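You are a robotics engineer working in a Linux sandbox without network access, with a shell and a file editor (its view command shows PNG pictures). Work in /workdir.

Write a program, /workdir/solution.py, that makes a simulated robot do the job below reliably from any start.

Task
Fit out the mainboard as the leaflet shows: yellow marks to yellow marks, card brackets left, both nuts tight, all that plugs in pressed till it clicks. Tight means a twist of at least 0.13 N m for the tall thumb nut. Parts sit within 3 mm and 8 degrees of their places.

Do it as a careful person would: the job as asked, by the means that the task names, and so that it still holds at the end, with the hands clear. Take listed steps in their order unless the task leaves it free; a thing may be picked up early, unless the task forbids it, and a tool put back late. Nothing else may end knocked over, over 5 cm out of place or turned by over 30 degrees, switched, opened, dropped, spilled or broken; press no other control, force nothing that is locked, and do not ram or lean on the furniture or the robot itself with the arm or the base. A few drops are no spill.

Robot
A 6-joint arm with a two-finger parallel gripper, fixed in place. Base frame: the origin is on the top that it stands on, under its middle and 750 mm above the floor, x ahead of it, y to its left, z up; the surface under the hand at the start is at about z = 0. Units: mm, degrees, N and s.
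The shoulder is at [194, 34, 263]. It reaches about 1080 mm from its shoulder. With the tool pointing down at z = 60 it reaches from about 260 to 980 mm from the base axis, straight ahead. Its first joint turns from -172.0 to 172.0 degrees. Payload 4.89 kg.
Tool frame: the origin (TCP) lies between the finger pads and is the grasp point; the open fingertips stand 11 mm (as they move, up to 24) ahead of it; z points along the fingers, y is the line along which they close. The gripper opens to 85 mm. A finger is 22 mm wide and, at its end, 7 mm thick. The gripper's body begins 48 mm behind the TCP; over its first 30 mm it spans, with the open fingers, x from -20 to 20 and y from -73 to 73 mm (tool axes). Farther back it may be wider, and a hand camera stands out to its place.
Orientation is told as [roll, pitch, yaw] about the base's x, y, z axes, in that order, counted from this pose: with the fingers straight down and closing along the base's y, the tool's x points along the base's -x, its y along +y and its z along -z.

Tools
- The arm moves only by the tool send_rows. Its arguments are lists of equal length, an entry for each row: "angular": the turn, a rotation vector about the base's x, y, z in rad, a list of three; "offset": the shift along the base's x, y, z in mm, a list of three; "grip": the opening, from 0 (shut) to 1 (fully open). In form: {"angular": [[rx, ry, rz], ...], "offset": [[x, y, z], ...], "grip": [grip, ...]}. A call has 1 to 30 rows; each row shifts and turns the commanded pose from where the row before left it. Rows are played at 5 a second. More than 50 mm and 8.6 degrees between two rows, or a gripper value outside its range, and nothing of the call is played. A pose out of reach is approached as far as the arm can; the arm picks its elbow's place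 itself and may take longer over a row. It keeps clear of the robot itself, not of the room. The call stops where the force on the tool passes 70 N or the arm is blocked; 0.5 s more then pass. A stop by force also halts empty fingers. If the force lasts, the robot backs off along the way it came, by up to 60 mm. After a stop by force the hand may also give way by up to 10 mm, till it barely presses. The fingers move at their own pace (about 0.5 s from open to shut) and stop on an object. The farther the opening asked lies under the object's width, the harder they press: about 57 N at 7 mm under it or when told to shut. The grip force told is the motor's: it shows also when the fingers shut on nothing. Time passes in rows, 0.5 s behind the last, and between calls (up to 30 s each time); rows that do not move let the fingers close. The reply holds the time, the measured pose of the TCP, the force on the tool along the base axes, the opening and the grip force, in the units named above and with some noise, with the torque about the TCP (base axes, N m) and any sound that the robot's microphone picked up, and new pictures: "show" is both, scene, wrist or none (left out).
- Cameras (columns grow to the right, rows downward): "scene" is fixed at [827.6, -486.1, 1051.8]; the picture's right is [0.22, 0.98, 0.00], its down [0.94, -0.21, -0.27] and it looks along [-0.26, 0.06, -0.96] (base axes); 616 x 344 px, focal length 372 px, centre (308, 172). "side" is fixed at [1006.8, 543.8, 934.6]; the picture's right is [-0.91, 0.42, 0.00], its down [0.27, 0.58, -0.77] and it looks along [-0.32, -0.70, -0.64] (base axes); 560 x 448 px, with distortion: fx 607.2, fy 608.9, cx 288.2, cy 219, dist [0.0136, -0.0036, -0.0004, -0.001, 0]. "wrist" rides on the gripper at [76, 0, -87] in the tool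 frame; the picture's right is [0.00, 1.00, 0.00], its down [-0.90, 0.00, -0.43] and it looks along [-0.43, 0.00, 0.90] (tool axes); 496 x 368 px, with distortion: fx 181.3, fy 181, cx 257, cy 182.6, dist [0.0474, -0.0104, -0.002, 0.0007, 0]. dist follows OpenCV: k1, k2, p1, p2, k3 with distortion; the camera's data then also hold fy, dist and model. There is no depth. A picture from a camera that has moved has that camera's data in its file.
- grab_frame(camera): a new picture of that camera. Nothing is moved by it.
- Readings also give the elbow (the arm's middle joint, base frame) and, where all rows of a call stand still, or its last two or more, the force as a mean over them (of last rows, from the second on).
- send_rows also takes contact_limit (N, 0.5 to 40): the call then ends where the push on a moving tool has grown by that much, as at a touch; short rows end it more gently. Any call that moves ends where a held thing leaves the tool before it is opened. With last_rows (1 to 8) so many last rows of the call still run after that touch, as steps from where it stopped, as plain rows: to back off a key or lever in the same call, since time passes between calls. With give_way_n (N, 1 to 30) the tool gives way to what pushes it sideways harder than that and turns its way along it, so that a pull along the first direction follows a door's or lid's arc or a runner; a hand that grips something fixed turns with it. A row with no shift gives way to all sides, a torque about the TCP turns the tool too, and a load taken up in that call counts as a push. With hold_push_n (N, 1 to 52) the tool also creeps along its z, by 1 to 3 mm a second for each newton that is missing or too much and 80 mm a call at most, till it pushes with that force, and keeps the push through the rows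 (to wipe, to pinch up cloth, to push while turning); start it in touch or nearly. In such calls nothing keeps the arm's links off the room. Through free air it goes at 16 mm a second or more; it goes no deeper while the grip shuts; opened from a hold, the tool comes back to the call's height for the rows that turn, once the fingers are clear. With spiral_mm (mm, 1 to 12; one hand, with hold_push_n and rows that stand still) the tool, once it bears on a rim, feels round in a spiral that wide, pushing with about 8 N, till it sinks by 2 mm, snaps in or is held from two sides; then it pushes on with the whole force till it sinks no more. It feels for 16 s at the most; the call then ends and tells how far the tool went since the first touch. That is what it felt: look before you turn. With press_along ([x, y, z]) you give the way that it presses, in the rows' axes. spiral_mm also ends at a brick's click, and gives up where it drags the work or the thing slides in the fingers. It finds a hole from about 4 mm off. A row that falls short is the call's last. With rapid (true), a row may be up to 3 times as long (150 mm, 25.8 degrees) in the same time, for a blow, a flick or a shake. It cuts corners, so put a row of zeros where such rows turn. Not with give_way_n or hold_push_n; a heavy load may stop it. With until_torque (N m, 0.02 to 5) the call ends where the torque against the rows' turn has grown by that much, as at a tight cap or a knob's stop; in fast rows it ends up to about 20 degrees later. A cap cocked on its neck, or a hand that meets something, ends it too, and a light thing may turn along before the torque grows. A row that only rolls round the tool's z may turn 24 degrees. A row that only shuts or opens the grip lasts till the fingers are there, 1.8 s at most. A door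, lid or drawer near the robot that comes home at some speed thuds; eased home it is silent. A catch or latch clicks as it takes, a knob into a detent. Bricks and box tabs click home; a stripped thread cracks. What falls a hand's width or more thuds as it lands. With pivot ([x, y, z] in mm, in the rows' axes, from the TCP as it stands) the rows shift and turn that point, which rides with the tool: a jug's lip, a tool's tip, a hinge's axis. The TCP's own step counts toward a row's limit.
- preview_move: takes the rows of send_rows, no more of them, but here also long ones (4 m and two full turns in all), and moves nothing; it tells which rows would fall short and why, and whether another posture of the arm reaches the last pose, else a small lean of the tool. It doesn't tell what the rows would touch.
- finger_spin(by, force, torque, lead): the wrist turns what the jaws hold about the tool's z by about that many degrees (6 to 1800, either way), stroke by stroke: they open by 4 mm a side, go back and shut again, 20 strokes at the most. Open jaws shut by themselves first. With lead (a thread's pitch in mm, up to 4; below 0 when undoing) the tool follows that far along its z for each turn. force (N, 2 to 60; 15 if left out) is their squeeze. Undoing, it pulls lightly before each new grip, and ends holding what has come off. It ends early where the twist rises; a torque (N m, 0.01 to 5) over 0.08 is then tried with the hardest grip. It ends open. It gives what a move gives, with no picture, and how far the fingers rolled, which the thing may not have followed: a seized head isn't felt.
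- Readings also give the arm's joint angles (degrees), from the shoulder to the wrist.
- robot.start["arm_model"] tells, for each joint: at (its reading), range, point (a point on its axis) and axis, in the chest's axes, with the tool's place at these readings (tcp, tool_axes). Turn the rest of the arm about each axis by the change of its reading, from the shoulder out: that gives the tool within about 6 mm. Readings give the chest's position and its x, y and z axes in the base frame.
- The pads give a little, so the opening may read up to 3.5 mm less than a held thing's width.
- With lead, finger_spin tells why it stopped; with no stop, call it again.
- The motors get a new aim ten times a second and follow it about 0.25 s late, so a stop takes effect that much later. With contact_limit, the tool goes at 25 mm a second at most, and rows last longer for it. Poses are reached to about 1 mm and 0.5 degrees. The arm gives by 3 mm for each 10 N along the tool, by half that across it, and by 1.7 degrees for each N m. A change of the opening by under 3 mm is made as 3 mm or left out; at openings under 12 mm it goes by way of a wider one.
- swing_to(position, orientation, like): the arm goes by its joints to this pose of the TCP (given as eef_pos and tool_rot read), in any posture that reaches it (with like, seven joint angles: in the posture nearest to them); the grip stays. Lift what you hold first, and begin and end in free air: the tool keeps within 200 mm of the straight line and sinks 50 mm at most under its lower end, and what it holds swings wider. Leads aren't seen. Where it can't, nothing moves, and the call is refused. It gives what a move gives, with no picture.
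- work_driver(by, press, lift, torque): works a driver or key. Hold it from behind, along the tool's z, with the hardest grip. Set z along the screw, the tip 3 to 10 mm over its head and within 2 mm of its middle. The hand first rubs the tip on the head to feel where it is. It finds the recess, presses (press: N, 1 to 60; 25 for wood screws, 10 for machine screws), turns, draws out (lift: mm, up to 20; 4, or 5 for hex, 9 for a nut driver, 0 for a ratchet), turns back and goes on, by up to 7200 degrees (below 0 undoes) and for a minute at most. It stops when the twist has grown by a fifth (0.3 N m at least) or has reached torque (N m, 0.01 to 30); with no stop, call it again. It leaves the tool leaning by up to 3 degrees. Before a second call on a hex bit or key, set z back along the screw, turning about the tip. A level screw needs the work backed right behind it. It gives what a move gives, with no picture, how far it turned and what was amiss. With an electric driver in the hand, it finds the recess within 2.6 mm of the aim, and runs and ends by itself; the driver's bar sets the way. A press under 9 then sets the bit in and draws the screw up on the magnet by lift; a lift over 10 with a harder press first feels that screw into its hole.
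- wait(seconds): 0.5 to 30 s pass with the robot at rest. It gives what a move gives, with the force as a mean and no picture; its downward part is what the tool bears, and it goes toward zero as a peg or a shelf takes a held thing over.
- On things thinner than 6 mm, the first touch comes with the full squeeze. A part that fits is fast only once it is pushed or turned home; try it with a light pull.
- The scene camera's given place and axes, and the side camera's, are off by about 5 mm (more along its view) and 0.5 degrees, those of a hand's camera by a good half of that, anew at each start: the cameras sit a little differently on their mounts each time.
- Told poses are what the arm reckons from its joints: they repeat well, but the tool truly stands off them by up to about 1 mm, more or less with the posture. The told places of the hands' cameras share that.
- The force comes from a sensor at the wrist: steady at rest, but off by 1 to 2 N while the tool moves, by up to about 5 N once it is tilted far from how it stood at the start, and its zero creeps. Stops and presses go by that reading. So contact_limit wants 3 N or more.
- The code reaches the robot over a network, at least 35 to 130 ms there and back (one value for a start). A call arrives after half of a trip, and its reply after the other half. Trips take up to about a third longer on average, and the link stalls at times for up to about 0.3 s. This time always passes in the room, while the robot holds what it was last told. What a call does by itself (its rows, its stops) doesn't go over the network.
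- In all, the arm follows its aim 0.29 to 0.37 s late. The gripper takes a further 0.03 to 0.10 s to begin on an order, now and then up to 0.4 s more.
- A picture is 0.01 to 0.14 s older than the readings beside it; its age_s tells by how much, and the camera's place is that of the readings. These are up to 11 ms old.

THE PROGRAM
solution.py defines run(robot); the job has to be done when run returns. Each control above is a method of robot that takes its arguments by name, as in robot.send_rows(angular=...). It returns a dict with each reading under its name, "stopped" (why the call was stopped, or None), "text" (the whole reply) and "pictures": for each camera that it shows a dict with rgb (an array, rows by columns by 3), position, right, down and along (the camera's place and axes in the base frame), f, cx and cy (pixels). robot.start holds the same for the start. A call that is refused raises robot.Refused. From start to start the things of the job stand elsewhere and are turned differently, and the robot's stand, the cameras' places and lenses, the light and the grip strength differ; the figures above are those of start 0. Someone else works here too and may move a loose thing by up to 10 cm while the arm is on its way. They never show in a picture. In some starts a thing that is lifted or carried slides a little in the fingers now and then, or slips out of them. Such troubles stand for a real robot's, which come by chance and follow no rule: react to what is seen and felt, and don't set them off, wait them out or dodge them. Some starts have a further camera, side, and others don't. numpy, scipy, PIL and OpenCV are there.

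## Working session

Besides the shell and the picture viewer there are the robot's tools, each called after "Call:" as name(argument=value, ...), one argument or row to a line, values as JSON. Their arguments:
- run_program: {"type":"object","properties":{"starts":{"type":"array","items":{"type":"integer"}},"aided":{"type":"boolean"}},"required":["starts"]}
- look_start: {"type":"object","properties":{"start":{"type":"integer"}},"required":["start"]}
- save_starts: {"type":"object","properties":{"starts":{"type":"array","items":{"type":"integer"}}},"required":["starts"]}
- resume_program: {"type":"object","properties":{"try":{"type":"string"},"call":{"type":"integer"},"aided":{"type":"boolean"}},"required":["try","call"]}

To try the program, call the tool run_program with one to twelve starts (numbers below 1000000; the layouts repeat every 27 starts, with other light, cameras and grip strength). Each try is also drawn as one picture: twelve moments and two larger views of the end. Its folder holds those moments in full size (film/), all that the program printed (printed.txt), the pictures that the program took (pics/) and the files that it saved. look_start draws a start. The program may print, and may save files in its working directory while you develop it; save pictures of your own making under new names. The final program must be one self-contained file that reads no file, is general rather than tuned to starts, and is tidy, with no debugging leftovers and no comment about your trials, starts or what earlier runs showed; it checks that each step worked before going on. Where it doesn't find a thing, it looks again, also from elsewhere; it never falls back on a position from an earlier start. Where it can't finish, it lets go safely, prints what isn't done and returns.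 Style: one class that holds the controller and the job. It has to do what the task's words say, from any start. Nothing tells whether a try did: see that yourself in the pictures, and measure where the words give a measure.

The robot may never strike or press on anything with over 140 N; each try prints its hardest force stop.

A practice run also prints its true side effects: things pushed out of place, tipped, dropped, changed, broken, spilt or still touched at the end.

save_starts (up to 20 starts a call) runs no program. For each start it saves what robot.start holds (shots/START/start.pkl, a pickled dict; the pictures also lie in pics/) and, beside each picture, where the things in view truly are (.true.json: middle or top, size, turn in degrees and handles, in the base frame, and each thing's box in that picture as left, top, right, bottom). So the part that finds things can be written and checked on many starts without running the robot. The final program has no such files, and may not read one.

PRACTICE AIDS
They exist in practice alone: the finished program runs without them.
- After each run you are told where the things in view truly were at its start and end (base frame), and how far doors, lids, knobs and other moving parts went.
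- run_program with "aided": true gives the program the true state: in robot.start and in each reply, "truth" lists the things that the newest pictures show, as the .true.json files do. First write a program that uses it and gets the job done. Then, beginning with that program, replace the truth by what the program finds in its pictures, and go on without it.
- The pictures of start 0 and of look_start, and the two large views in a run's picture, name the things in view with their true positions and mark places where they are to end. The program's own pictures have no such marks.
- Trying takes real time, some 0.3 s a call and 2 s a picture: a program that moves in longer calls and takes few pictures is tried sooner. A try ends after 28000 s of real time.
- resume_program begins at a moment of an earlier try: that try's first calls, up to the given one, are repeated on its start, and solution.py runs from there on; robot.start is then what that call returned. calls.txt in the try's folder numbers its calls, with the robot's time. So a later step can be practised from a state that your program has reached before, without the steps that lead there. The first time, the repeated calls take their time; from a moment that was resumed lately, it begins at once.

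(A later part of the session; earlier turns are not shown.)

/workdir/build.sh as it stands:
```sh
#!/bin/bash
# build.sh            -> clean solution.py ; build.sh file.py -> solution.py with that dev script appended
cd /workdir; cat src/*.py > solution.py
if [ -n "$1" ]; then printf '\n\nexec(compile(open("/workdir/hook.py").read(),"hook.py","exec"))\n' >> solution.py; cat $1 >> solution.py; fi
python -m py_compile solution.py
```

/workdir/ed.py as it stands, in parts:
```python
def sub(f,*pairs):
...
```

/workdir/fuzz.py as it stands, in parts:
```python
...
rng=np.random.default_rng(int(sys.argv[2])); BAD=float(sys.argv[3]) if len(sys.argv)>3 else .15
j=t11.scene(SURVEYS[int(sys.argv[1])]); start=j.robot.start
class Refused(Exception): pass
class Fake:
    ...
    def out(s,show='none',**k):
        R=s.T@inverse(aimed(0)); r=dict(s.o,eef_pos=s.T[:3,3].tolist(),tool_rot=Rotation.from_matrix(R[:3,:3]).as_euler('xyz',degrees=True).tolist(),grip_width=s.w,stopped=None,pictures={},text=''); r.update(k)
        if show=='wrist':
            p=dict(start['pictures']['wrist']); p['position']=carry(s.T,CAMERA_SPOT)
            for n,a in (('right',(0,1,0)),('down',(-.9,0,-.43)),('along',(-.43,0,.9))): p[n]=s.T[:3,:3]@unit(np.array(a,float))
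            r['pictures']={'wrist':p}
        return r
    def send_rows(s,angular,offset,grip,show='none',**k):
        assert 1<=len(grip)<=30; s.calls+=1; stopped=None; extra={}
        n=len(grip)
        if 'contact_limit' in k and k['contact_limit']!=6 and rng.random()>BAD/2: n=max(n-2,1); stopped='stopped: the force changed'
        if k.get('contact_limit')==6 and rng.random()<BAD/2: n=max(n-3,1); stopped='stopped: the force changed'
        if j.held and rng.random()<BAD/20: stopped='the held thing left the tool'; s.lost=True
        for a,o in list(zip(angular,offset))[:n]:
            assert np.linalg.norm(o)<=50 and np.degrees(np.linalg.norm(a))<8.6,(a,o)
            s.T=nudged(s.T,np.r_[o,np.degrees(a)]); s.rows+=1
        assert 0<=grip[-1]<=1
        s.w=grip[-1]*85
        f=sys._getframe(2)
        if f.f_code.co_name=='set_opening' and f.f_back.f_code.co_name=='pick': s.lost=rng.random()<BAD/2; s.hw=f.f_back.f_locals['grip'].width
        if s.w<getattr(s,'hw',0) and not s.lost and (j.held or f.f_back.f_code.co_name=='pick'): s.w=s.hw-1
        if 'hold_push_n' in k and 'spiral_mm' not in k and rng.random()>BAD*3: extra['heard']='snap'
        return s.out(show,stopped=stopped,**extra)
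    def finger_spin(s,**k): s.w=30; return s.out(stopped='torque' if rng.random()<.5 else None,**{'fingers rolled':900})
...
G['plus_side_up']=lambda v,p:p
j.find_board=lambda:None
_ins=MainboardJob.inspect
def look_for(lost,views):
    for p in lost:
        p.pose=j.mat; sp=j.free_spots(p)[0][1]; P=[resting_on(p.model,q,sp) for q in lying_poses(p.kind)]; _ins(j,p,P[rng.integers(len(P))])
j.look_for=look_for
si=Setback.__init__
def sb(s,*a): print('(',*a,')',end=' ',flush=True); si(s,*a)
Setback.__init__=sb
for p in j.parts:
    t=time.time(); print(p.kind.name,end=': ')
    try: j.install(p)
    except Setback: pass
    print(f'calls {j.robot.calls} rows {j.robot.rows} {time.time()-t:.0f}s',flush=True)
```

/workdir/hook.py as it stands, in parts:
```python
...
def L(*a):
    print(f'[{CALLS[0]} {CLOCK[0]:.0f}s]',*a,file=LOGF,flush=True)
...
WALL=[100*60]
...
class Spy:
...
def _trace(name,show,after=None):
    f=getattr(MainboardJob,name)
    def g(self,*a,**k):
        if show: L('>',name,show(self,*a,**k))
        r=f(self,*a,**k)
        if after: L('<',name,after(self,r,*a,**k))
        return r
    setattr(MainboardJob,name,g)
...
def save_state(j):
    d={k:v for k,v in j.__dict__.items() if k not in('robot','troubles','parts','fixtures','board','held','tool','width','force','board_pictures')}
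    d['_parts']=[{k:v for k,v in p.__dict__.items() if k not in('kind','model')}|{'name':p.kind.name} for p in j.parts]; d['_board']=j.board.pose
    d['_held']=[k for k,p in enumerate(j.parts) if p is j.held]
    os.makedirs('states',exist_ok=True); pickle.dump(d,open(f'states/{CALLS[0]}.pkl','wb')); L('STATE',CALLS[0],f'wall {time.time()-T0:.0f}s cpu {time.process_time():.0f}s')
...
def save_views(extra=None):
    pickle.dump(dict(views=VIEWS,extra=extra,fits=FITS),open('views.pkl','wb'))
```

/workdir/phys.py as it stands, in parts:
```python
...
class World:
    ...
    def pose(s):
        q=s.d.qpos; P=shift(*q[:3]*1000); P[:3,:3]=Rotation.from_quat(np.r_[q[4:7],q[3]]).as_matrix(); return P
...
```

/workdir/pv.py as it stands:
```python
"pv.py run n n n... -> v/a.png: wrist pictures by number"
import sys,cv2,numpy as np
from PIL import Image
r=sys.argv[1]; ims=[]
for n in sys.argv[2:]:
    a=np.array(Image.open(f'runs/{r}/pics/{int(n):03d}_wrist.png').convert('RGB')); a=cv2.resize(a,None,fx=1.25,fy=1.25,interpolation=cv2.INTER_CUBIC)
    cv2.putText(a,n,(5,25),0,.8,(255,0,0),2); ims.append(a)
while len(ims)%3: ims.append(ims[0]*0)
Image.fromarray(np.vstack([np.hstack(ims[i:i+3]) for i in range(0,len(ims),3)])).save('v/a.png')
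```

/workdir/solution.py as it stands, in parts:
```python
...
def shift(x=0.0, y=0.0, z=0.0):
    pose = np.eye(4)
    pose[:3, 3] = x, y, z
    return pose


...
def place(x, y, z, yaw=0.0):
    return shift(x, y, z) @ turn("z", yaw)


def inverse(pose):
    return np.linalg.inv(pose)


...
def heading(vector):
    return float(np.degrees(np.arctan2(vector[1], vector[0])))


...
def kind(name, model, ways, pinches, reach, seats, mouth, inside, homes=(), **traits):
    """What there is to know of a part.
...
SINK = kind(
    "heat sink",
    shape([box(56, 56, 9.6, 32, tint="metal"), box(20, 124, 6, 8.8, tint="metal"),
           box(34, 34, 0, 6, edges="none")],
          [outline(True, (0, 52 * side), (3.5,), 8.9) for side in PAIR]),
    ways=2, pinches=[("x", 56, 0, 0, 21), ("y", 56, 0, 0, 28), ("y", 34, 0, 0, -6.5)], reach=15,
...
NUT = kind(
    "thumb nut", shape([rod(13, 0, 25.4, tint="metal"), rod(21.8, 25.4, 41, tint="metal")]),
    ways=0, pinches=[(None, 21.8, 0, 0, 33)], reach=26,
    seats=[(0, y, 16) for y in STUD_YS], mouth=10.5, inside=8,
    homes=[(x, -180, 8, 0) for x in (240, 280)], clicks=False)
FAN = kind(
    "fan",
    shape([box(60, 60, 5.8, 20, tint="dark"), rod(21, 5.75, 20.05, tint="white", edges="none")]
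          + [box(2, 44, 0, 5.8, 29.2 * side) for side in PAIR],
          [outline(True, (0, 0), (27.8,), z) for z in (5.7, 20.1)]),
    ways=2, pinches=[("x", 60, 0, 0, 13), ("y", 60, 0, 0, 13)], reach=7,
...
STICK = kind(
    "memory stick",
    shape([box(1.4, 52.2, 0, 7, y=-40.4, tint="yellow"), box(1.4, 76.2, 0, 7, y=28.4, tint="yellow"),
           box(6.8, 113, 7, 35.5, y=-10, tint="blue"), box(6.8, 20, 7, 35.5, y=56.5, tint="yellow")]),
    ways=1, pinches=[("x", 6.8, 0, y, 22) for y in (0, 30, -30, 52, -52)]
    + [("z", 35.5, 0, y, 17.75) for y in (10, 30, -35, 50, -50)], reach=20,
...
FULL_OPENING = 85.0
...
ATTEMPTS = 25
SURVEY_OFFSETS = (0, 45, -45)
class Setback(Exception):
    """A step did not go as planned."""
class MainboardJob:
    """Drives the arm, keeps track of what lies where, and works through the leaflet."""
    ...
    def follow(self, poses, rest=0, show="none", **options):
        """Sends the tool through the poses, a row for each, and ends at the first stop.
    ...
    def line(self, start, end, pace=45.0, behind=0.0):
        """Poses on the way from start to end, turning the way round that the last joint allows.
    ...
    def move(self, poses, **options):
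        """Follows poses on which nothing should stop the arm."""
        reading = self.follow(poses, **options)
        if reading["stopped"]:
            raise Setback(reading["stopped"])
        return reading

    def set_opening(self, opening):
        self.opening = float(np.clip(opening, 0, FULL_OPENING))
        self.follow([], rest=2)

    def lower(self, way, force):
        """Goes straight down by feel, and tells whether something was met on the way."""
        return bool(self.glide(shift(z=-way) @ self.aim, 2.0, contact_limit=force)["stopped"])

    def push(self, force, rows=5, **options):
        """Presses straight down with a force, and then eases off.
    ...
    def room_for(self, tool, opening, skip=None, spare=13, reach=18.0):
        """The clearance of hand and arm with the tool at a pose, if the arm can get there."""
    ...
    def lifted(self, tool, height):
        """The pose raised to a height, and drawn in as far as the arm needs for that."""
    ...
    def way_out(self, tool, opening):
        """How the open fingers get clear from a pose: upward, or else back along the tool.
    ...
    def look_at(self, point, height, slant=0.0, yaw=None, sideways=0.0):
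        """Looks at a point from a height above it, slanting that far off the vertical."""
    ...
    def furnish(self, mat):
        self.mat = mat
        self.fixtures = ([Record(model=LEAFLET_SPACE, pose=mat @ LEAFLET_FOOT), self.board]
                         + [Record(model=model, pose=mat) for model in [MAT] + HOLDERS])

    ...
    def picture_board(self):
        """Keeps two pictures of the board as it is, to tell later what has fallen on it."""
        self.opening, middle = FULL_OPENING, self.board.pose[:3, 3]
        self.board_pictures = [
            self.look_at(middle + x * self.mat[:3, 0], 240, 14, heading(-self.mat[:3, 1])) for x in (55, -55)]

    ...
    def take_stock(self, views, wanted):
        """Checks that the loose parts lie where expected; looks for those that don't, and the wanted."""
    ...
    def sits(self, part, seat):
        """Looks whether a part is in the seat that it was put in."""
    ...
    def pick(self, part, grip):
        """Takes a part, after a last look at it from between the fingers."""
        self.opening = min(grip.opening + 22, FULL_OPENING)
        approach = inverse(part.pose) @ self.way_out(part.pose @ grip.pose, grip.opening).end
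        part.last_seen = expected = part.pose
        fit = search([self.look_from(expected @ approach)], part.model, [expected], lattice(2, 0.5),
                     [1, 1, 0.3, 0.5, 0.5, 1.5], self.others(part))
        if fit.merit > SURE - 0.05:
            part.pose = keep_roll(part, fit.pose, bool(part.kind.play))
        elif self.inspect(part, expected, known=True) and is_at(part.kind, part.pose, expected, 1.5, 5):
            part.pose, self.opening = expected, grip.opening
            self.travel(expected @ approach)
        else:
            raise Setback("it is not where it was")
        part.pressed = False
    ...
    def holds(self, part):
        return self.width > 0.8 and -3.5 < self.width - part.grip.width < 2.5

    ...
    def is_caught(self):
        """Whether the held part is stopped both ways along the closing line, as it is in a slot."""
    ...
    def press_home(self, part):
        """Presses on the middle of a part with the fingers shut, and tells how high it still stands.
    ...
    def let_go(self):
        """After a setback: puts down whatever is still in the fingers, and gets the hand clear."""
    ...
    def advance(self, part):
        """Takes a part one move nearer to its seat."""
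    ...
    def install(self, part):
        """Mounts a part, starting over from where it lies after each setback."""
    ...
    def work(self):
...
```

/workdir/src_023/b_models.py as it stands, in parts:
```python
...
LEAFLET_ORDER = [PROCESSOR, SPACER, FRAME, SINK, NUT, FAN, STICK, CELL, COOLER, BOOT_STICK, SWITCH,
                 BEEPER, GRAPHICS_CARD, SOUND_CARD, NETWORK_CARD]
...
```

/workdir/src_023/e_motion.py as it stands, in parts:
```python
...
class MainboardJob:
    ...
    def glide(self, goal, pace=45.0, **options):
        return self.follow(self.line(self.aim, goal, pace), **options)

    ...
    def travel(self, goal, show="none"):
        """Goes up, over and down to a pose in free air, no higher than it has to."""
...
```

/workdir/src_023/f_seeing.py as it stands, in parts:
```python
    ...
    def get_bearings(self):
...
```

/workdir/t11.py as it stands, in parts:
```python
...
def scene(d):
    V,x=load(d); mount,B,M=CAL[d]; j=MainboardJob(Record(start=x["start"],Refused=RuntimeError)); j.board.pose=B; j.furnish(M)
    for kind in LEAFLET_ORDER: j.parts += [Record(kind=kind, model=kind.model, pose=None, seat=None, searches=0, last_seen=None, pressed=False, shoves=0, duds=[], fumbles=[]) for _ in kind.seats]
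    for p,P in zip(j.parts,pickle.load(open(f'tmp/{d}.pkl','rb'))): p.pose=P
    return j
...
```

View /workdir/v/a.png

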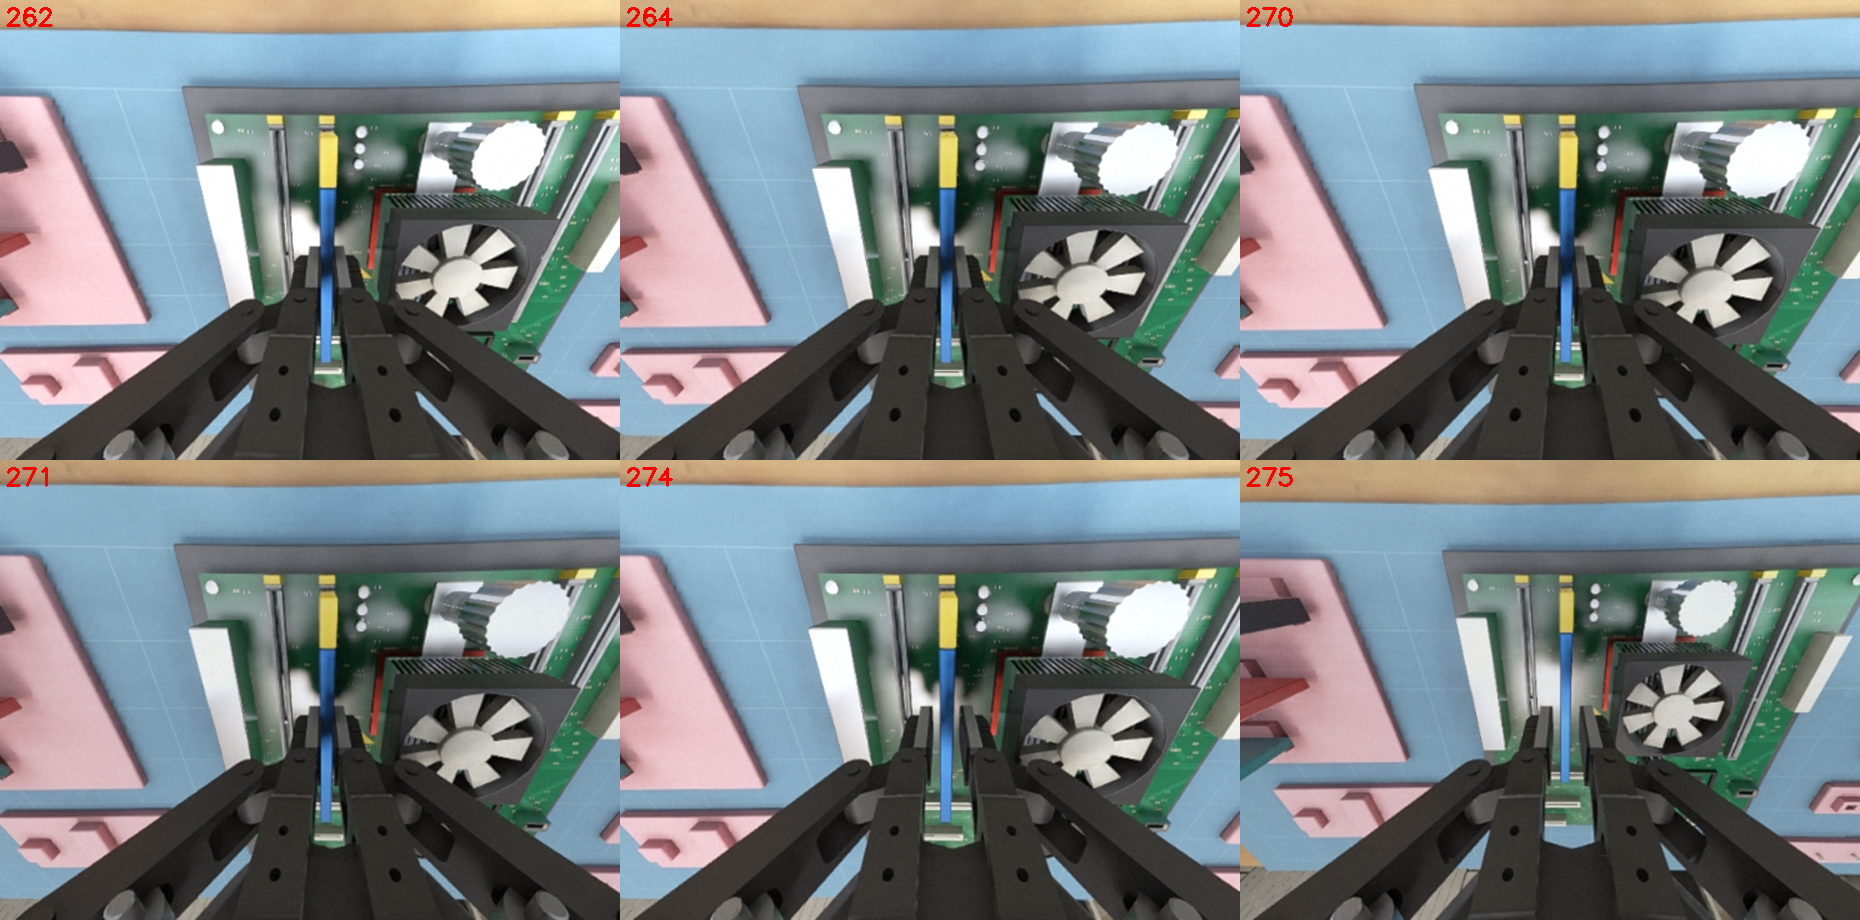

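```bash
cd /workdir && cat > x8.py <<'E'
def run(robot):
    j=MainboardJob(robot); j.opening=0.0
    send=robot.send_rows
    class R:
        Refused=robot.Refused
        def send_rows(s,**k):
            r=send(**k)
            print({a:b for a,b in k.items() if a not in('angular','offset','grip','show','press_along')},np.sum(k['offset'],0).round(1),round(k['grip'][-1]*85,1),'->',str(r['stopped'])[:20],r['eef_pos'],r['wrist_force'],r['grip_width'],r.get('heard'))
            if k['grip'][-1]==1: print(np.round(k['offset'],0).tolist())
            return r
    j.robot=R()
    j.board.pose=place(596,-350,22.7,90); j.furnish(place(596,-350,6,90))
    j.parts=[Record(kind=k,model=k.model,pose=j.board.pose@s,seat=s) for k in (SINK,NUT,FAN) for s in k.seats]+[Record(kind=STICK,model=STICK.model,pose=j.board.pose@STICK.seats[0],seat=STICK.seats[0])]
    j.lower(15,4); j.push(9,spiral_mm=3); j.push(28,6); print(j.is_caught()); j.push(42,6)
    j.set_opening(14.8); j.follow(j.line(j.aim,shift(z=35)@j.aim,10),show='wrist')
    j.picture_board()
E
cat src/*.py x8.py > solution.py; python -m py_compile solution.py
```

```text
(no output)
```

Call:
resume_program(
  try="024_start240",
  call=220,
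)

```text
start 240: the program ran to its end; ended at 924 s after 14 calls; force stops 0; side effects: none; picture: runs/026_start240/film.png
truly, at the start (base frame, mm): mainboard middle [596.0, -350.0, 28.0], turned 90.0 degrees; processor middle [711.0, -679.0, 26.0], turned -180.0 degrees; socket frame middle [711.0, -620.0, 27.0], turned 90.0 degrees; heat sink middle [781.0, -440.0, 22.0], turned -180.0 degrees; spacer middle [569.0, -175.0, 13.0], turned 96.0 degrees; spacer middle [808.0, -144.0, 13.0], turned -100.0 degrees; memory stick middle [551.0, -107.0, 32.0], turned 90.0 degrees; memory stick middle [551.0, -69.0, 32.0], turned 90.0 degrees; memory stick middle [551.0, -31.0, 32.0], turned 90.0 degrees; memory stick middle [551.0, 7.0, 32.0], turned 90.0 degrees; graphics card middle [496.0, -651.0, 52.0], turned 90.0 degrees; sound card middle [552.0, -663.0, 52.0], turned 90.0 degrees; network card middle [607.0, -683.0, 52.0], turned 90.0 degrees; beeper middle [782.0, 22.0, 14.0], turned 64.0 degrees; power switch middle [494.0, 87.0, 13.0], turned -41.0 degrees; boot stick middle [686.0, -35.0, 36.0], turned 90.0 degrees
truly, at the end (base frame, mm): mainboard middle [596.0, -349.0, 28.0], turned 90.0 degrees; socket frame middle [540.0, -349.0, 26.0], turned 90.0 degrees; heat sink middle [539.0, -349.0, 46.0], turned 90.0 degrees; spacer middle [591.0, -349.0, 29.0], turned 66.0 degrees; memory stick middle [548.0, -407.0, 41.0], turned 90.0 degrees; memory stick middle [551.0, -69.0, 32.0], turned 90.0 degrees; memory stick middle [551.0, -31.0, 32.0], turned 90.0 degrees; memory stick middle [551.0, 7.0, 32.0], turned 90.0 degrees; graphics card middle [496.0, -651.0, 52.0], turned 90.0 degrees; sound card middle [552.0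, -663.0, 52.0], turned 90.0 degrees; network card middle [607.0, -683.0, 52.0], turned 90.0 degrees; beeper middle [782.0, 22.0, 14.0], turned 78.0 degrees; power switch middle [494.0, 87.0, 13.0], turned -41.0 degrees; boot stick middle [686.0, -35.0, 36.0], turned 90.0 degrees; coin cell middle [711.0, -558.0, 26.0], turned 90.0 degrees; chip cooler middle [718.0, 27.0, 15.0], turned 24.0 degrees
{'contact_limit': 4} [  0.   0. -15.] 0.0 -> stopped in row 5: th [547.8, -406.4, 72.7] [0.8, -0.1, 0.1] 6.6 None
{'hold_push_n': 8.7, 'spiral_mm': 3} [0. 0. 0.] 0.0 -> stopped in row 5: it [547.2, -406.1, 72.5] [2.2, 0.2, 0.4] 6.6 None
{'hold_push_n': 27.7} [0. 0. 0.] 0.0 -> None [547.1, -406.4, 69.1] [-4.5, 6.9, 27.3] 6.6 None
{} [0.  0.  8.3] 0.0 -> None [547.1, -406.4, 69.1] [0.1, 2.5, 7.7] 6.6 None
{'contact_limit': 3.5} [ 0.  3. -0.] 0.0 -> stopped in row 3: th [547.1, -406.3, 69.1] [1.1, -0.7, 0.1] 6.6 None
{} [ 0.  -0.1  0. ] 0.0 -> None [547.1, -406.3, 69.3] [1.3, -0.1, 0.9] 6.6 None
{'contact_limit': 3.5} [-0.  -3.  -0.1] 0.0 -> stopped in row 4: th [547.1, -406.5, 69.4] [0.7, -0.2, -0.2] 6.6 None
{} [ 0.   0.1 -0.3] 0.0 -> None [547.1, -406.2, 69.5] [0.2, 1.0, 2.4] 6.6 None
True
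{'hold_push_n': 41.7} [0. 0. 0.] 0.0 -> None [547.4, -406.5, 65.5] [-8.3, 10.0, 40.6] 6.6 snap
{} [ 0.   0.  12.3] 0.0 -> None [547.4, -406.4, 65.5] [0.4, 2.3, 11.2] 6.6 None
{} [0. 0. 0.] 14.8 -> None [547.5, -406.3, 65.5] [0.6, 0.0, -0.2] 14.7 None
{} [ 0.  0. 35.] 14.8 -> None [547.0, -405.9, 95.8] [0.4, -0.2, -1.3] 14.7 None
{} [ 65.2 110.9  80.9] 85.0 -> None [612.0, -295.2, 176.4] [-0.3, -0.7, -0.4] 85.0 pop
[[16.0, 28.0, 20.0], [16.0, 28.0, 20.0], [16.0, 28.0, 20.0], [16.0, 28.0, 20.0], [0.0, 0.0, 0.0]]
{} [ 0.000e+00 -1.099e+02  1.000e-01] 85.0 -> None [611.9, -406.0, 176.7] [0.9, 0.2, -0.4] 85.0 None
[[0.0, -37.0, 0.0], [0.0, -37.0, 0.0], [0.0, -37.0, 0.0], [0.0, 0.0, 0.0]]
```

```bash
cd /workdir && ./build.sh; python pv.py 026_start240 $(ls runs/026_start240/pics | grep wrist.png | tail -3 | cut -c1-3); grep -ho "'heard': '[a-z ,]*'" runs/*/log.txt | sort | uniq -c; grep -n "'heard': '[^s]" runs/*/log.txt | grep -v thud | cut -c1-200 | head -40
```

```text
    192 'heard': 'snap'
     10 'heard': 'thud'
      1 'heard': 'thud, thud'
      1 'heard': 'thud, thud, thud'
      1 'heard': 'thud, thud, thud, thud'
```

View /workdir/v/a.png

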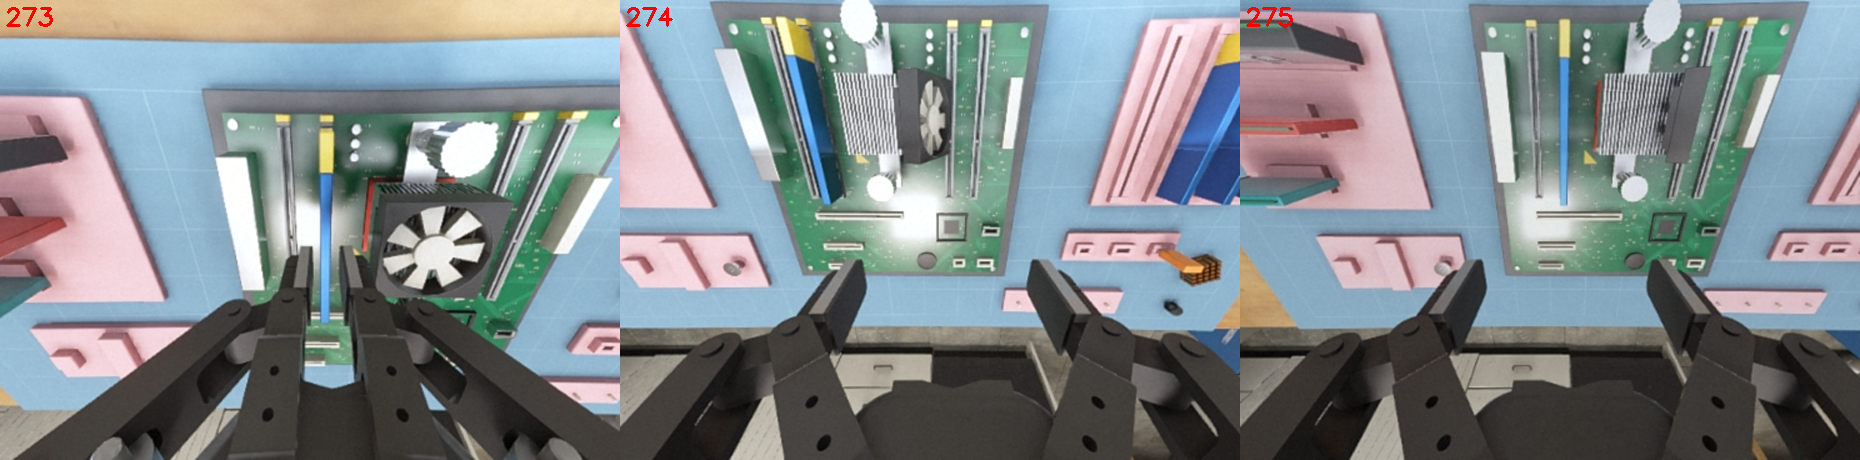

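```bash
cd /workdir && cat ed.py && python - <<'E'
from ed import sub
sub('e_motion',
('''        self.opening = FULL_OPENING
        self.mount''','''        self.opening = self.asked = FULL_OPENING
        self.mount'''),
('''        self.clicked = False
        self.halfway''','''        self.clicked = self.popped = False
        self.halfway'''),
('''for sound in ("snap", "click"))
''','''for sound in ("snap", "click"))
        self.popped |= "pop" in str(reading.get("heard"))
'''),
('''        poses = [self.aim] + list(poses)
''','''        poses, self.asked = [self.aim] + list(poses), self.opening
'''),
('''    def is_open(self, path):
        """Whether the hand, with what it holds, passes along the poses well clear of everything."""
        for tool in path:
            if self.room_for(tool, self.opening, spare=4) < 12:
                return False
''','''    def room_to_change(self, tool, spare):
        """The clearance at a pose while the fingers go from the last opening to the one now wanted."""
        return min(self.room_for(tool, opening, spare=spare)
                   for opening in {self.asked, (self.asked + self.opening) / 2, self.opening})

    def get_clear(self):
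        """Rises till the fingers have room for a new opening, as they start to move before the arm does."""
        poses = [self.aim] + [self.lifted(self.aim, self.aim[2, 3] + rise) for rise in range(10, 91, 10)]
        clear = next((pose for pose in poses if self.room_to_change(pose, -np.inf) > 9), poses[-1])
        if clear is not self.aim:
            wanted, self.opening = self.opening, self.asked
            self.move(self.line(self.aim, clear))
            self.opening = wanted

    def is_open(self, path):
        """Whether the hand, with what it holds, passes along the poses well clear of everything."""
        for tool in path:
            if self.room_to_change(tool, 4) < 12:
                return False
'''),
('''        start, pace = self.aim, 30 if self.held else 45
''','''        if self.opening != self.asked:
            self.get_clear()
        start, pace = self.aim, 30 if self.held else 45
'''))
sub('f_seeing',
('''        self.board_pictures = [
            self.look_at(middle + x * self.mat[:3, 0], 240, 14, heading(-self.mat[:3, 1])) for x in (55, -55)]
''','''        views = [self.look_at(middle + x * self.mat[:3, 0], 240, 14, heading(-self.mat[:3, 1])) for x in (55, -55)]
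        if not self.popped:
            self.board_pictures = views
'''),
('''                             seat=None, last_seen=None, pressed=False, shoves=0, searches=0, duds=[], fumbles=[])
''','''                             seat=None, last_seen=None, pressed=False, moves=0, shoves=0, searches=0,
                             duds=[], fumbles=[])
'''),
('''        self.take_stock(views, [part for part in self.parts if part.pose is None])
''','''        self.take_stock(views, [part for part in self.parts if part.pose is None])
        self.picture_board()
'''))
sub('g_handling',
('''        part.seat, part.pose = seat, self.board.pose @ seat

''','''        part.seat, part.pose = seat, self.board.pose @ seat
        self.picture_board()

'''),
('''        part = self.held
        if part and self.holds(part):
''','''        part, self.opening = self.held, self.asked
        if part and self.holds(part):
'''),
('''        if not self.board_pictures:
            self.picture_board()
''',''),
(('''    def install(self, part):''','''    def work(self):'''),'''    def install(self, part):
        """Mounts a part, starting over from where it lies after each setback."""
        trouble = "it never came to lie right"
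        while part.seat is None:
            if part.moves == ATTEMPTS or part.searches == len(SURVEY_OFFSETS):
                raise Setback(f"the {part.kind.name} could not be fitted: {trouble}")
            part.moves += 1
            try:
                self.advance(part)
            except self.troubles as setback:
                trouble = setback
                print(f"Setback with the {part.kind.name}: {setback}.")
                self.let_go()
            if self.popped:
                self.mend()
        print(f"The {part.kind.name} is fitted.")

    def mend(self):
        """After the pop with which a part leaves its catch: looks which one it was, and fits it again.

        If all seem to be in place, they are pressed home anew till one clicks.
        """
        self.popped = False
        fitted = [part for part in self.parts if part.seat is not None and part.kind.clicks]
        for part in fitted:
            if self.sits(part, part.seat):
                part.pose = self.board.pose @ part.seat
            else:
                print(f"The {part.kind.name} has come off.")
                part.seat, part.pressed = None, False
        loose = [part for part in fitted if part.seat is None]
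        for part in loose:
            self.install(part)
        self.clicked = bool(loose)
        for part in reversed(fitted):
            if not self.clicked:
                self.press_home(part)

'''),
('''                print(f"The {part.kind.name} is fitted.")
        except''','''        except'''))
E
./build.sh; awk 'length>120' solution.py; tail -75 solution.py; grep -n "self.opening" src/*.py
```

```text
def sub(f,*pairs):
    f='/workdir/src/'+f+'.py' if '.' not in f else f
    s=open(f).read()
    for a,b in pairs:
        if isinstance(a,tuple):
            i=s.index(a[0]); k=s.index(a[1],i) if a[1] else len(s); s=s[:i]+b+s[k:]
        else:
            assert s.count(a)==1,(s.count(a),a); s=s.replace(a,b)
    open(f,'w').write(s)
            self.held, part.pose, part.last_seen = None, None, self.tool @ part.in_hand
        self.glide(self.lifted(self.aim, max(self.aim[2, 3], self.mat[2, 3] + 130)), 20)

    # ------------------------------------------------------------ the job

    def advance(self, part):
        """Takes a part one move nearer to its seat."""
        if part.pose is None:
            self.find_again(part)
        kind, self.clicked = part.kind, False
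        if kind.proud and not part.pressed and is_at(kind, part.pose, self.board.pose @ kind.seats[0], 5, 15):
            part.pressed = True
            return self.make_sure(part, kind.seats[0])
        if not (plan := self.plan_for(part)):
            return self.shove(part)
        self.pick(part, plan.grip)
        if plan.goal.seat is None:
            return self.set_down(part, plan.goal.pose)
        return self.mount_part(part, plan.goal.seat)

    def install(self, part):
        """Mounts a part, starting over from where it lies after each setback."""
        trouble = "it never came to lie right"
        while part.seat is None:
            if part.moves == ATTEMPTS or part.searches == len(SURVEY_OFFSETS):
                raise Setback(f"the {part.kind.name} could not be fitted: {trouble}")
            part.moves += 1
            try:
                self.advance(part)
            except self.troubles as setback:
                trouble = setback
                print(f"Setback with the {part.kind.name}: {setback}.")
                self.let_go()
            if self.popped:
                self.mend()
        print(f"The {part.kind.name} is fitted.")

    def mend(self):
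        """After the pop with which a part leaves its catch: looks which one it was, and fits it again.

        If all seem to be in place, they are pressed home anew till one clicks.
        """
        self.popped = False
        fitted = [part for part in self.parts if part.seat is not None and part.kind.clicks]
        for part in fitted:
            if self.sits(part, part.seat):
                part.pose = self.board.pose @ part.seat
            else:
                print(f"The {part.kind.name} has come off.")
                part.seat, part.pressed = None, False
        loose = [part for part in fitted if part.seat is None]
        for part in loose:
            self.install(part)
        self.clicked = bool(loose)
        for part in reversed(fitted):
            if not self.clicked:
                self.press_home(part)

    def work(self):
        try:
            try:
                self.get_bearings()
            except self.troubles as setback:
                print(f"Looking round once more, as {setback}.")
                self.get_bearings()
            for part in self.parts:
                self.install(part)
        except self.troubles as setback:
            left = [part.kind.name for part in self.parts if part.seat is None]
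            print(f"Stopped, as {setback}. Not fitted: {', '.join(left) or 'any of the parts'}.")
        self.glide(self.lifted(self.aim, max(self.aim[2, 3], 260)))


def run(robot):
    MainboardJob(robot).work()
src/e_motion.py:27:        self.opening = self.asked = FULL_OPENING
src/e_motion.py:57:        poses, self.asked = [self.aim] + list(poses), self.opening
src/e_motion.py:63:                grip=[self.opening / FULL_OPENING] * len(rows),
src/e_motion.py:101:        self.opening = float(np.clip(opening, 0, FULL_OPENING))
src/e_motion.py:152:                   for opening in {self.asked, (self.asked + self.opening) / 2, self.opening})
src/e_motion.py:159:            wanted, self.opening = self.opening, self.asked
src/e_motion.py:161:            self.opening = wanted
src/e_motion.py:176:        if self.opening != self.asked:
src/f_seeing.py:23:            if self.room_for(tool, self.opening) > 14:
src/f_seeing.py:77:        self.opening = 0.0
src/f_seeing.py:88:        self.opening = FULL_OPENING
src/f_seeing.py:95:        self.opening, middle = FULL_OPENING, self.board.pose[:3, 3]
src/f_seeing.py:108:        self.opening = FULL_OPENING
src/f_seeing.py:142:        self.opening = FULL_OPENING
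src/f_seeing.py:254:        self.opening = FULL_OPENING
src/f_seeing.py:330:        self.opening = FULL_OPENING
src/g_handling.py:209:        self.opening = min(grip.opening + 22, FULL_OPENING)
src/g_handling.py:217:            part.pose, self.opening = expected, grip.opening
src/g_handling.py:224:        self.opening = grip.opening
src/g_handling.py:232:        if grip.rough and self.width > self.opening + 2:
src/g_handling.py:255:        self.move(self.line(self.aim, self.way_out(self.aim, self.opening).end, 10))
src/g_handling.py:276:        self.opening = 0.0
src/g_handling.py:380:            self.aim, self.opening = self.tool, self.width
src/g_handling.py:410:        self.opening = 0.0
src/g_handling.py:450:        part, self.opening = self.held, self.asked
```

```bash
cd /workdir && python - <<'E'
from ed import sub
sub('g_handling',
('''            self.aim, self.opening = self.tool, self.width
''','''            self.aim, self.opening, self.asked = self.tool, self.width, self.width
'''),
('''        self.opening = min(grip.opening + 22, FULL_OPENING)
        approach = inverse(part.pose) @ self.way_out(part.pose @ grip.pose, grip.opening).end
''','''        approach = inverse(part.pose) @ self.way_out(part.pose @ grip.pose, grip.opening).end
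        wide = min(grip.opening + 22, FULL_OPENING)
        self.opening = wide if self.room_for(part.pose @ approach, wide, spare=-np.inf) > 2 else grip.opening
'''),
('''            left = [part.kind.name for part in self.parts if part.seat is None]
            print(f"Stopped, as {setback}. Not fitted: {', '.join(left) or 'any of the parts'}.")
''','''            left = [part.kind.name for part in self.parts if part.seat is None] if self.parts else ["all parts"]
            print(f"Stopped, as {setback}. Not done: {', '.join(left) or 'the last check'}.")
'''))
sub('fuzz.py',("        return s.out(show,stopped=stopped,**extra)","        if not j.held and rng.random()<POP: extra['heard']='pop'; print('POP',end=' ')\n        return s.out(show,stopped=stopped,**extra)"),
("j=t11.scene(","POP=float(os.environ.get('POP',0))\nj=t11.scene("),
("j.find_board=lambda:None","""j.find_board=lambda:None
for p in j.parts: p.moves=0
_gc=MainboardJob.get_clear
def gc(s):
    z=s.aim[2,3]; _gc(s)
    if s.aim[2,3]-z>2: print(f'[rise {s.aim[2,3]-z:.0f}]',end=' ')
MainboardJob.get_clear=gc
_pk=MainboardJob.pick
def pk(s,p,g):
    a=s.way_out(p.pose@g.pose,g.opening).end; r=s.room_for(a,min(g.opening+22,85),spare=-np.inf)
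    if r<6: print(f'[wide room {r:.1f}]',end=' ')
    _pk(s,p,g)
MainboardJob.pick=pk"""))
E
./build.sh; awk 'length>120' solution.py; (OMP_NUM_THREADS=1 TO=400 timeout 420 python fuzz.py 2 5 0.0 2>&1 | tail -50) & (POP=0.01 OMP_NUM_THREADS=1 TO=400 timeout 420 python fuzz.py 5 7 0.1 > tmp/fz2.txt 2>&1); wait; echo; tail -70 tmp/fz2.txt | cut -c1-250
```

```text
processor: The processor is fitted.
calls 15 rows 101 2s
spacer: The spacer is fitted.
calls 27 rows 183 12s
spacer: The spacer is fitted.
calls 40 rows 308 17s
socket frame: The socket frame is fitted.
calls 52 rows 372 2s
heat sink: The heat sink is fitted.
calls 65 rows 488 2s
thumb nut: [rise 40] The thumb nut is fitted.
calls 92 rows 700 4s
thumb nut: The thumb nut is fitted.
calls 106 rows 795 1s
fan: The fan is fitted.
calls 119 rows 864 2s
memory stick: [rise 10] The memory stick is fitted.
calls 132 rows 936 6s
memory stick: The memory stick is fitted.
calls 144 rows 1009 6s
memory stick: [rise 10] The memory stick is fitted.
calls 157 rows 1078 5s
memory stick: The memory stick is fitted.
calls 169 rows 1148 5s
coin cell: The coin cell is fitted.
calls 184 rows 1223 18s
chipset cooler: [rise 10] The chipset cooler is fitted.
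calls 197 rows 1304 3s
boot stick: The boot stick is fitted.
calls 209 rows 1382 3s
power switch: [rise 30] The power switch is fitted.
calls 235 rows 1561 3s
beeper: [rise 20] The beeper is fitted.
calls 260 rows 1733 12s
graphics card: The graphics card is fitted.
calls 272 rows 1813 2s
sound card: The sound card is fitted.
calls 284 rows 1895 3s
network card: The network card is fitted.
calls 296 rows 1978 4s

processor: [rise 20] POP The processor is fitted.
calls 16 rows 92 2s
spacer: POP ( the fingers met something ) Setback with the spacer: the fingers met something.
The spacer is fitted.
calls 38 rows 257 4s
spacer: The spacer is fitted.
calls 50 rows 363 10s
socket frame: The socket frame is fitted.
calls 67 rows 479 2s
heat sink: The heat sink is fitted.
calls 80 rows 595 2s
thumb nut: [rise 30] The thumb nut is fitted.
calls 105 rows 771 4s
thumb nut: [rise 30] The thumb nut is fitted.
calls 133 rows 952 4s
fan: The fan is fitted.
calls 147 rows 1054 2s
memory stick: [rise 10] The memory stick is fitted.
calls 160 rows 1154 6s
memory stick: The memory stick is fitted.
calls 172 rows 1254 5s
memory stick: [rise 10] The memory stick is fitted.
calls 185 rows 1358 5s
memory stick: The memory stick is fitted.
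calls 197 rows 1461 5s
coin cell: [rise 10] The coin cell is fitted.
calls 213 rows 1576 25s
chipset cooler: The chipset cooler is fitted.
calls 234 rows 1707 3s
boot stick: The boot stick is fitted.
calls 246 rows 1801 3s
power switch: [rise 30] The power switch is fitted.
calls 276 rows 2026 5s
beeper: [rise 30] The beeper is fitted.
calls 302 rows 2213 13s
graphics card: The graphics card is fitted.
calls 315 rows 2312 2s
sound card: The sound card is fitted.
calls 328 rows 2411 3s
network card: The network card is fitted.
calls 340 rows 2504 3s
```

```bash
cd /workdir && python - <<'E'
from ed import sub
sub('e_motion',
('''            rooms += [self.room_for(shift(z=rise) @ path[-1], FULL_OPENING, spare=-np.inf, reach=6)
                      for rise in rises]
''','''            rooms += [self.room_for(shift(z=rise) @ path[-1], wide, spare=-np.inf, reach=6)
                      for rise, wide in product(rises, (opening, FULL_OPENING))]
'''))
E
cat > x8.py <<'E'
WALL[0]=70*60
_trace('mend',lambda j:''); _trace('get_clear',lambda j:f'z {j.aim[2,3]:.0f}',lambda j,r:f'z {j.aim[2,3]:.0f}')
def run(robot):
    j=MainboardJob(robot); j.opening=j.asked=0.0
    try:
        j.lower(15,4); j.push(9,spiral_mm=3); j.push(28,6); j.push(42,6)
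        j.set_opening(14.8); j.follow(j.line(j.aim,shift(z=35)@j.aim,10)); hover=j.aim
        j.find_mat=lambda:(j.glide(j.lifted(j.tool,380)),j.furnish(place(596,-350,6,90)))
        j.feel_level=lambda:None
        ts=j.take_stock
        def stock(views,wanted):
            del j.take_stock
            seats=[s for k in LEAFLET_ORDER for s in k.seats]
            for p,s in list(zip(j.parts,seats))[:9]: p.seat,p.pose=s,j.board.pose@s; p.last_seen=p.pose
            ts(views,[p for p in wanted if p.seat is None])
        j.take_stock=stock
        j.get_bearings(); save_state(j)
        L('===== safe way'); j.opening=14.8; j.travel(hover); j.picture_board(); print('popped after safe way',j.popped)
        L('===== bad way'); j.opening=14.8; j.travel(hover)
        j.opening=j.asked=85.0; j.picture_board(); print('popped after bad way',j.popped)
        if j.popped: j.mend()
        for p in j.parts:
            L('=====',p.kind.name)
            if p.seat is None: j.install(p)
            save_state(j); save_views()
        L('===== false alarm check'); j.popped=True; j.mend()
        j.glide(j.lifted(j.aim,260))
    except Stop: print('WALL LIMIT')
    except Exception: L(traceback.format_exc()); print(traceback.format_exc()[-600:])
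    save_views()
E
./build.sh x8.py
```

```text
(no output)
```

Call:
resume_program(
  try="024_start240",
  call=220,
)

```text
start 240: the program ran to its end; ended at 1049 s after 43 calls; force stops 0; side effects: none; picture: runs/027_start240/film.png
truly, at the start (base frame, mm): mainboard middle [596.0, -350.0, 28.0], turned 90.0 degrees; processor middle [711.0, -679.0, 26.0], turned -180.0 degrees; socket frame middle [711.0, -620.0, 27.0], turned 90.0 degrees; heat sink middle [781.0, -440.0, 22.0], turned -180.0 degrees; spacer middle [569.0, -175.0, 13.0], turned 96.0 degrees; spacer middle [808.0, -144.0, 13.0], turned -100.0 degrees; memory stick middle [551.0, -107.0, 32.0], turned 90.0 degrees; memory stick middle [551.0, -69.0, 32.0], turned 90.0 degrees; memory stick middle [551.0, -31.0, 32.0], turned 90.0 degrees; memory stick middle [551.0, 7.0, 32.0], turned 90.0 degrees; graphics card middle [496.0, -651.0, 52.0], turned 90.0 degrees; sound card middle [552.0, -663.0, 52.0], turned 90.0 degrees; network card middle [607.0, -683.0, 52.0], turned 90.0 degrees; beeper middle [782.0, 22.0, 14.0], turned 64.0 degrees; power switch middle [494.0, 87.0, 13.0], turned -41.0 degrees; boot stick middle [686.0, -35.0, 36.0], turned 90.0 degrees
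truly, at the end (base frame, mm): mainboard middle [596.0, -349.0, 28.0], turned 90.0 degrees; socket frame middle [540.0, -349.0, 26.0], turned 90.0 degrees; heat sink middle [539.0, -349.0, 46.0], turned 90.0 degrees; spacer middle [591.0, -349.0, 29.0], turned 66.0 degrees; memory stick middle [548.0, -407.0, 41.0], turned 90.0 degrees; memory stick middle [551.0, -69.0, 32.0], turned 90.0 degrees; memory stick middle [551.0, -31.0, 32.0], turned 90.0 degrees; memory stick middle [551.0, 7.0, 32.0], turned 90.0 degrees; graphics card middle [496.0, -651.0, 52.0], turned 90.0 degrees; sound card middle [552.0, -663.0, 52.0], turned 90.0 degrees; network card middle [607.0, -683.0, 52.0], turned 90.0 degrees; beeper middle [782.0, 22.0, 14.0], turned 77.0 degrees; power switch middle [494.0, 87.0, 13.0], turned -41.0 degrees; boot stick middle [686.0, -35.0, 36.0], turned 90.0 degrees; coin cell middle [711.0, -558.0, 26.0], turned 90.0 degrees; chip cooler middle [718.0, 27.0, 15.0], turned 24.0 degrees
Traceback (most recent call last):
  File "solution.py", line 2347, in run
    j.get_bearings(); save_state(j)
                      ~~~~~~~~~~^^^
  File "hook.py", line 99, in save_state
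AttributeError: Can't get local object 'run.<locals>.<lambda>'
```

```bash
cd /workdir && sed -i 's/j.get_bearings(); save_state(j)/j.get_bearings(); del j.find_mat, j.feel_level; save_state(j)/' x8.py && ./build.sh x8.py; grep -v "^\[[0-9]* [0-9]*s\]      " runs/027_start240/log.txt | cut -c1-200 | tail -30
```

```text
[1 902s]     {'contact_limit': 4} -> stopped in row 5: the force on the tool changed by as much as was asked; the commanded pose now lies on the row's line, as far along as the tool got [547.8, -406.4
[2 907s]     {'hold_push_n': 8.7, 'spiral_mm': 3} -> stopped in row 5: it sank and bears again, or is held from two sides; the commanded pose is now the measured one [547.2, -406.1, 72.5] F [2.2, 0.2,
[3 909s]     {'hold_push_n': 27.7} -> None [547.1, -406.4, 69.1] F [-4.5, 6.9, 27.3] T [0.34, 0.21, 0.01] w 6.6 {'mean force': [-3.16, 5.23, 20.23]}
[5 912s]     {'hold_push_n': 41.7} -> None [547.5, -406.5, 65.6] F [-4.7, 9.4, 40.3] T [0.43, 0.29, 0.01] w 6.6 {'mean force': [-3.89, 7.53, 31.63], 'heard': 'snap'}
[7 915s]     {} -> None [547.5, -406.4, 65.6] F [0.5, -0.6, 0.0] T [0.1, 0.08, 0.03] w 14.7 {'mean force': [0.33, -0.41, 0.12]}
[10 920s] > get_clear z 370
[10 920s] < get_clear z 370
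[29 976s] calibrated 0.59 [-2.92, 3.16, 1.15, -0.2, 0.03, -0.02] [ 595.74 -347.97   22.7 ] yaw 90.0 lean 0.0
[29 976s] > inspect graphics card at [-301.1   99.8   46.6] lean 1 known False
[32 1010s] < inspect 0.61 lean 1 
[32 1010s] > inspect chipset cooler at [ 376.9 -122.1    8.7] lean 0 known False
[35 1021s] < inspect 0.81 lean 0 
[35 1021s] > inspect power switch at [436.8 102.1   6.9] lean 90 known False
[38 1035s] < inspect 0.64 lean 91 
[38 1035s] > inspect beeper at [ 371.4 -186.4    7.4] lean 91 known False
[41 1044s] < inspect 0.73 lean 90 
[43 1049s] Traceback (most recent call last):
  File "solution.py", line 2347, in run
    j.get_bearings(); save_state(j)
                      ~~~~~~~~~~^^^
  File "hook.py", line 99, in save_state
AttributeError: Can't get local object 'run.<locals>.<lambda>'
```

Call:
resume_program(
  try="024_start240",
  call=220,
)

```text
start 240: the program ran to its end; ended at 2094 s after 492 calls; force stops 0; side effects: none; picture: runs/028_start240/film.png
truly, at the start (base frame, mm): mainboard middle [596.0, -350.0, 28.0], turned 90.0 degrees; processor middle [711.0, -679.0, 26.0], turned -180.0 degrees; socket frame middle [711.0, -620.0, 27.0], turned 90.0 degrees; heat sink middle [781.0, -440.0, 22.0], turned -180.0 degrees; spacer middle [569.0, -175.0, 13.0], turned 96.0 degrees; spacer middle [808.0, -144.0, 13.0], turned -100.0 degrees; memory stick middle [551.0, -107.0, 32.0], turned 90.0 degrees; memory stick middle [551.0, -69.0, 32.0], turned 90.0 degrees; memory stick middle [551.0, -31.0, 32.0], turned 90.0 degrees; memory stick middle [551.0, 7.0, 32.0], turned 90.0 degrees; graphics card middle [496.0, -651.0, 52.0], turned 90.0 degrees; sound card middle [552.0, -663.0, 52.0], turned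 90.0 degrees; network card middle [607.0, -683.0, 52.0], turned 90.0 degrees; beeper middle [782.0, 22.0, 14.0], turned 64.0 degrees; power switch middle [494.0, 87.0, 13.0], turned -41.0 degrees; boot stick middle [686.0, -35.0, 36.0], turned 90.0 degrees
truly, at the end (base frame, mm): mainboard middle [599.0, -352.0, 28.0], turned 90.0 degrees; socket frame middle [544.0, -352.0, 26.0], turned 90.0 degrees; heat sink middle [543.0, -351.0, 46.0], turned 90.0 degrees; spacer middle [595.0, -352.0, 29.0], turned 66.0 degrees; memory stick middle [551.0, -410.0, 41.0], turned 90.0 degrees; memory stick middle [551.0, -436.0, 41.0], turned 90.0 degrees; memory stick middle [551.0, -294.0, 41.0], turned 90.0 degrees; memory stick middle [552.0, -268.0, 41.0], turned 90.0 degrees; graphics card middle [645.0, -396.0, 61.0], turned 90.0 degrees; sound card middle [684.0, -408.0, 61.0], turned 90.0 degrees; network card middle [712.0, -429.0, 61.0], turned 90.0 degrees; beeper middle [704.0, -280.0, 33.0], turned -90.0 degrees; power switch middle [704.0, -248.0, 34.0], turned 90.0 degrees; boot stick middle [658.0, -246.0, 45.0], turned 90.0 degrees; coin cell middle [703.0, -320.0, 27.0], turned 90.0 degrees; chip cooler middle [657.0, -290.0, 31.0], turned 90.0 degrees
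popped after safe way False
popped after bad way True
The fan has come off.
The fan is fitted.
The memory stick is fitted.
The memory stick is fitted.
The memory stick is fitted.
The coin cell is fitted.
The chipset cooler is fitted.
The boot stick is fitted.
The power switch is fitted.
The beeper is fitted.
The graphics card is fitted.
The sound card is fitted.
The network card is fitted.
```

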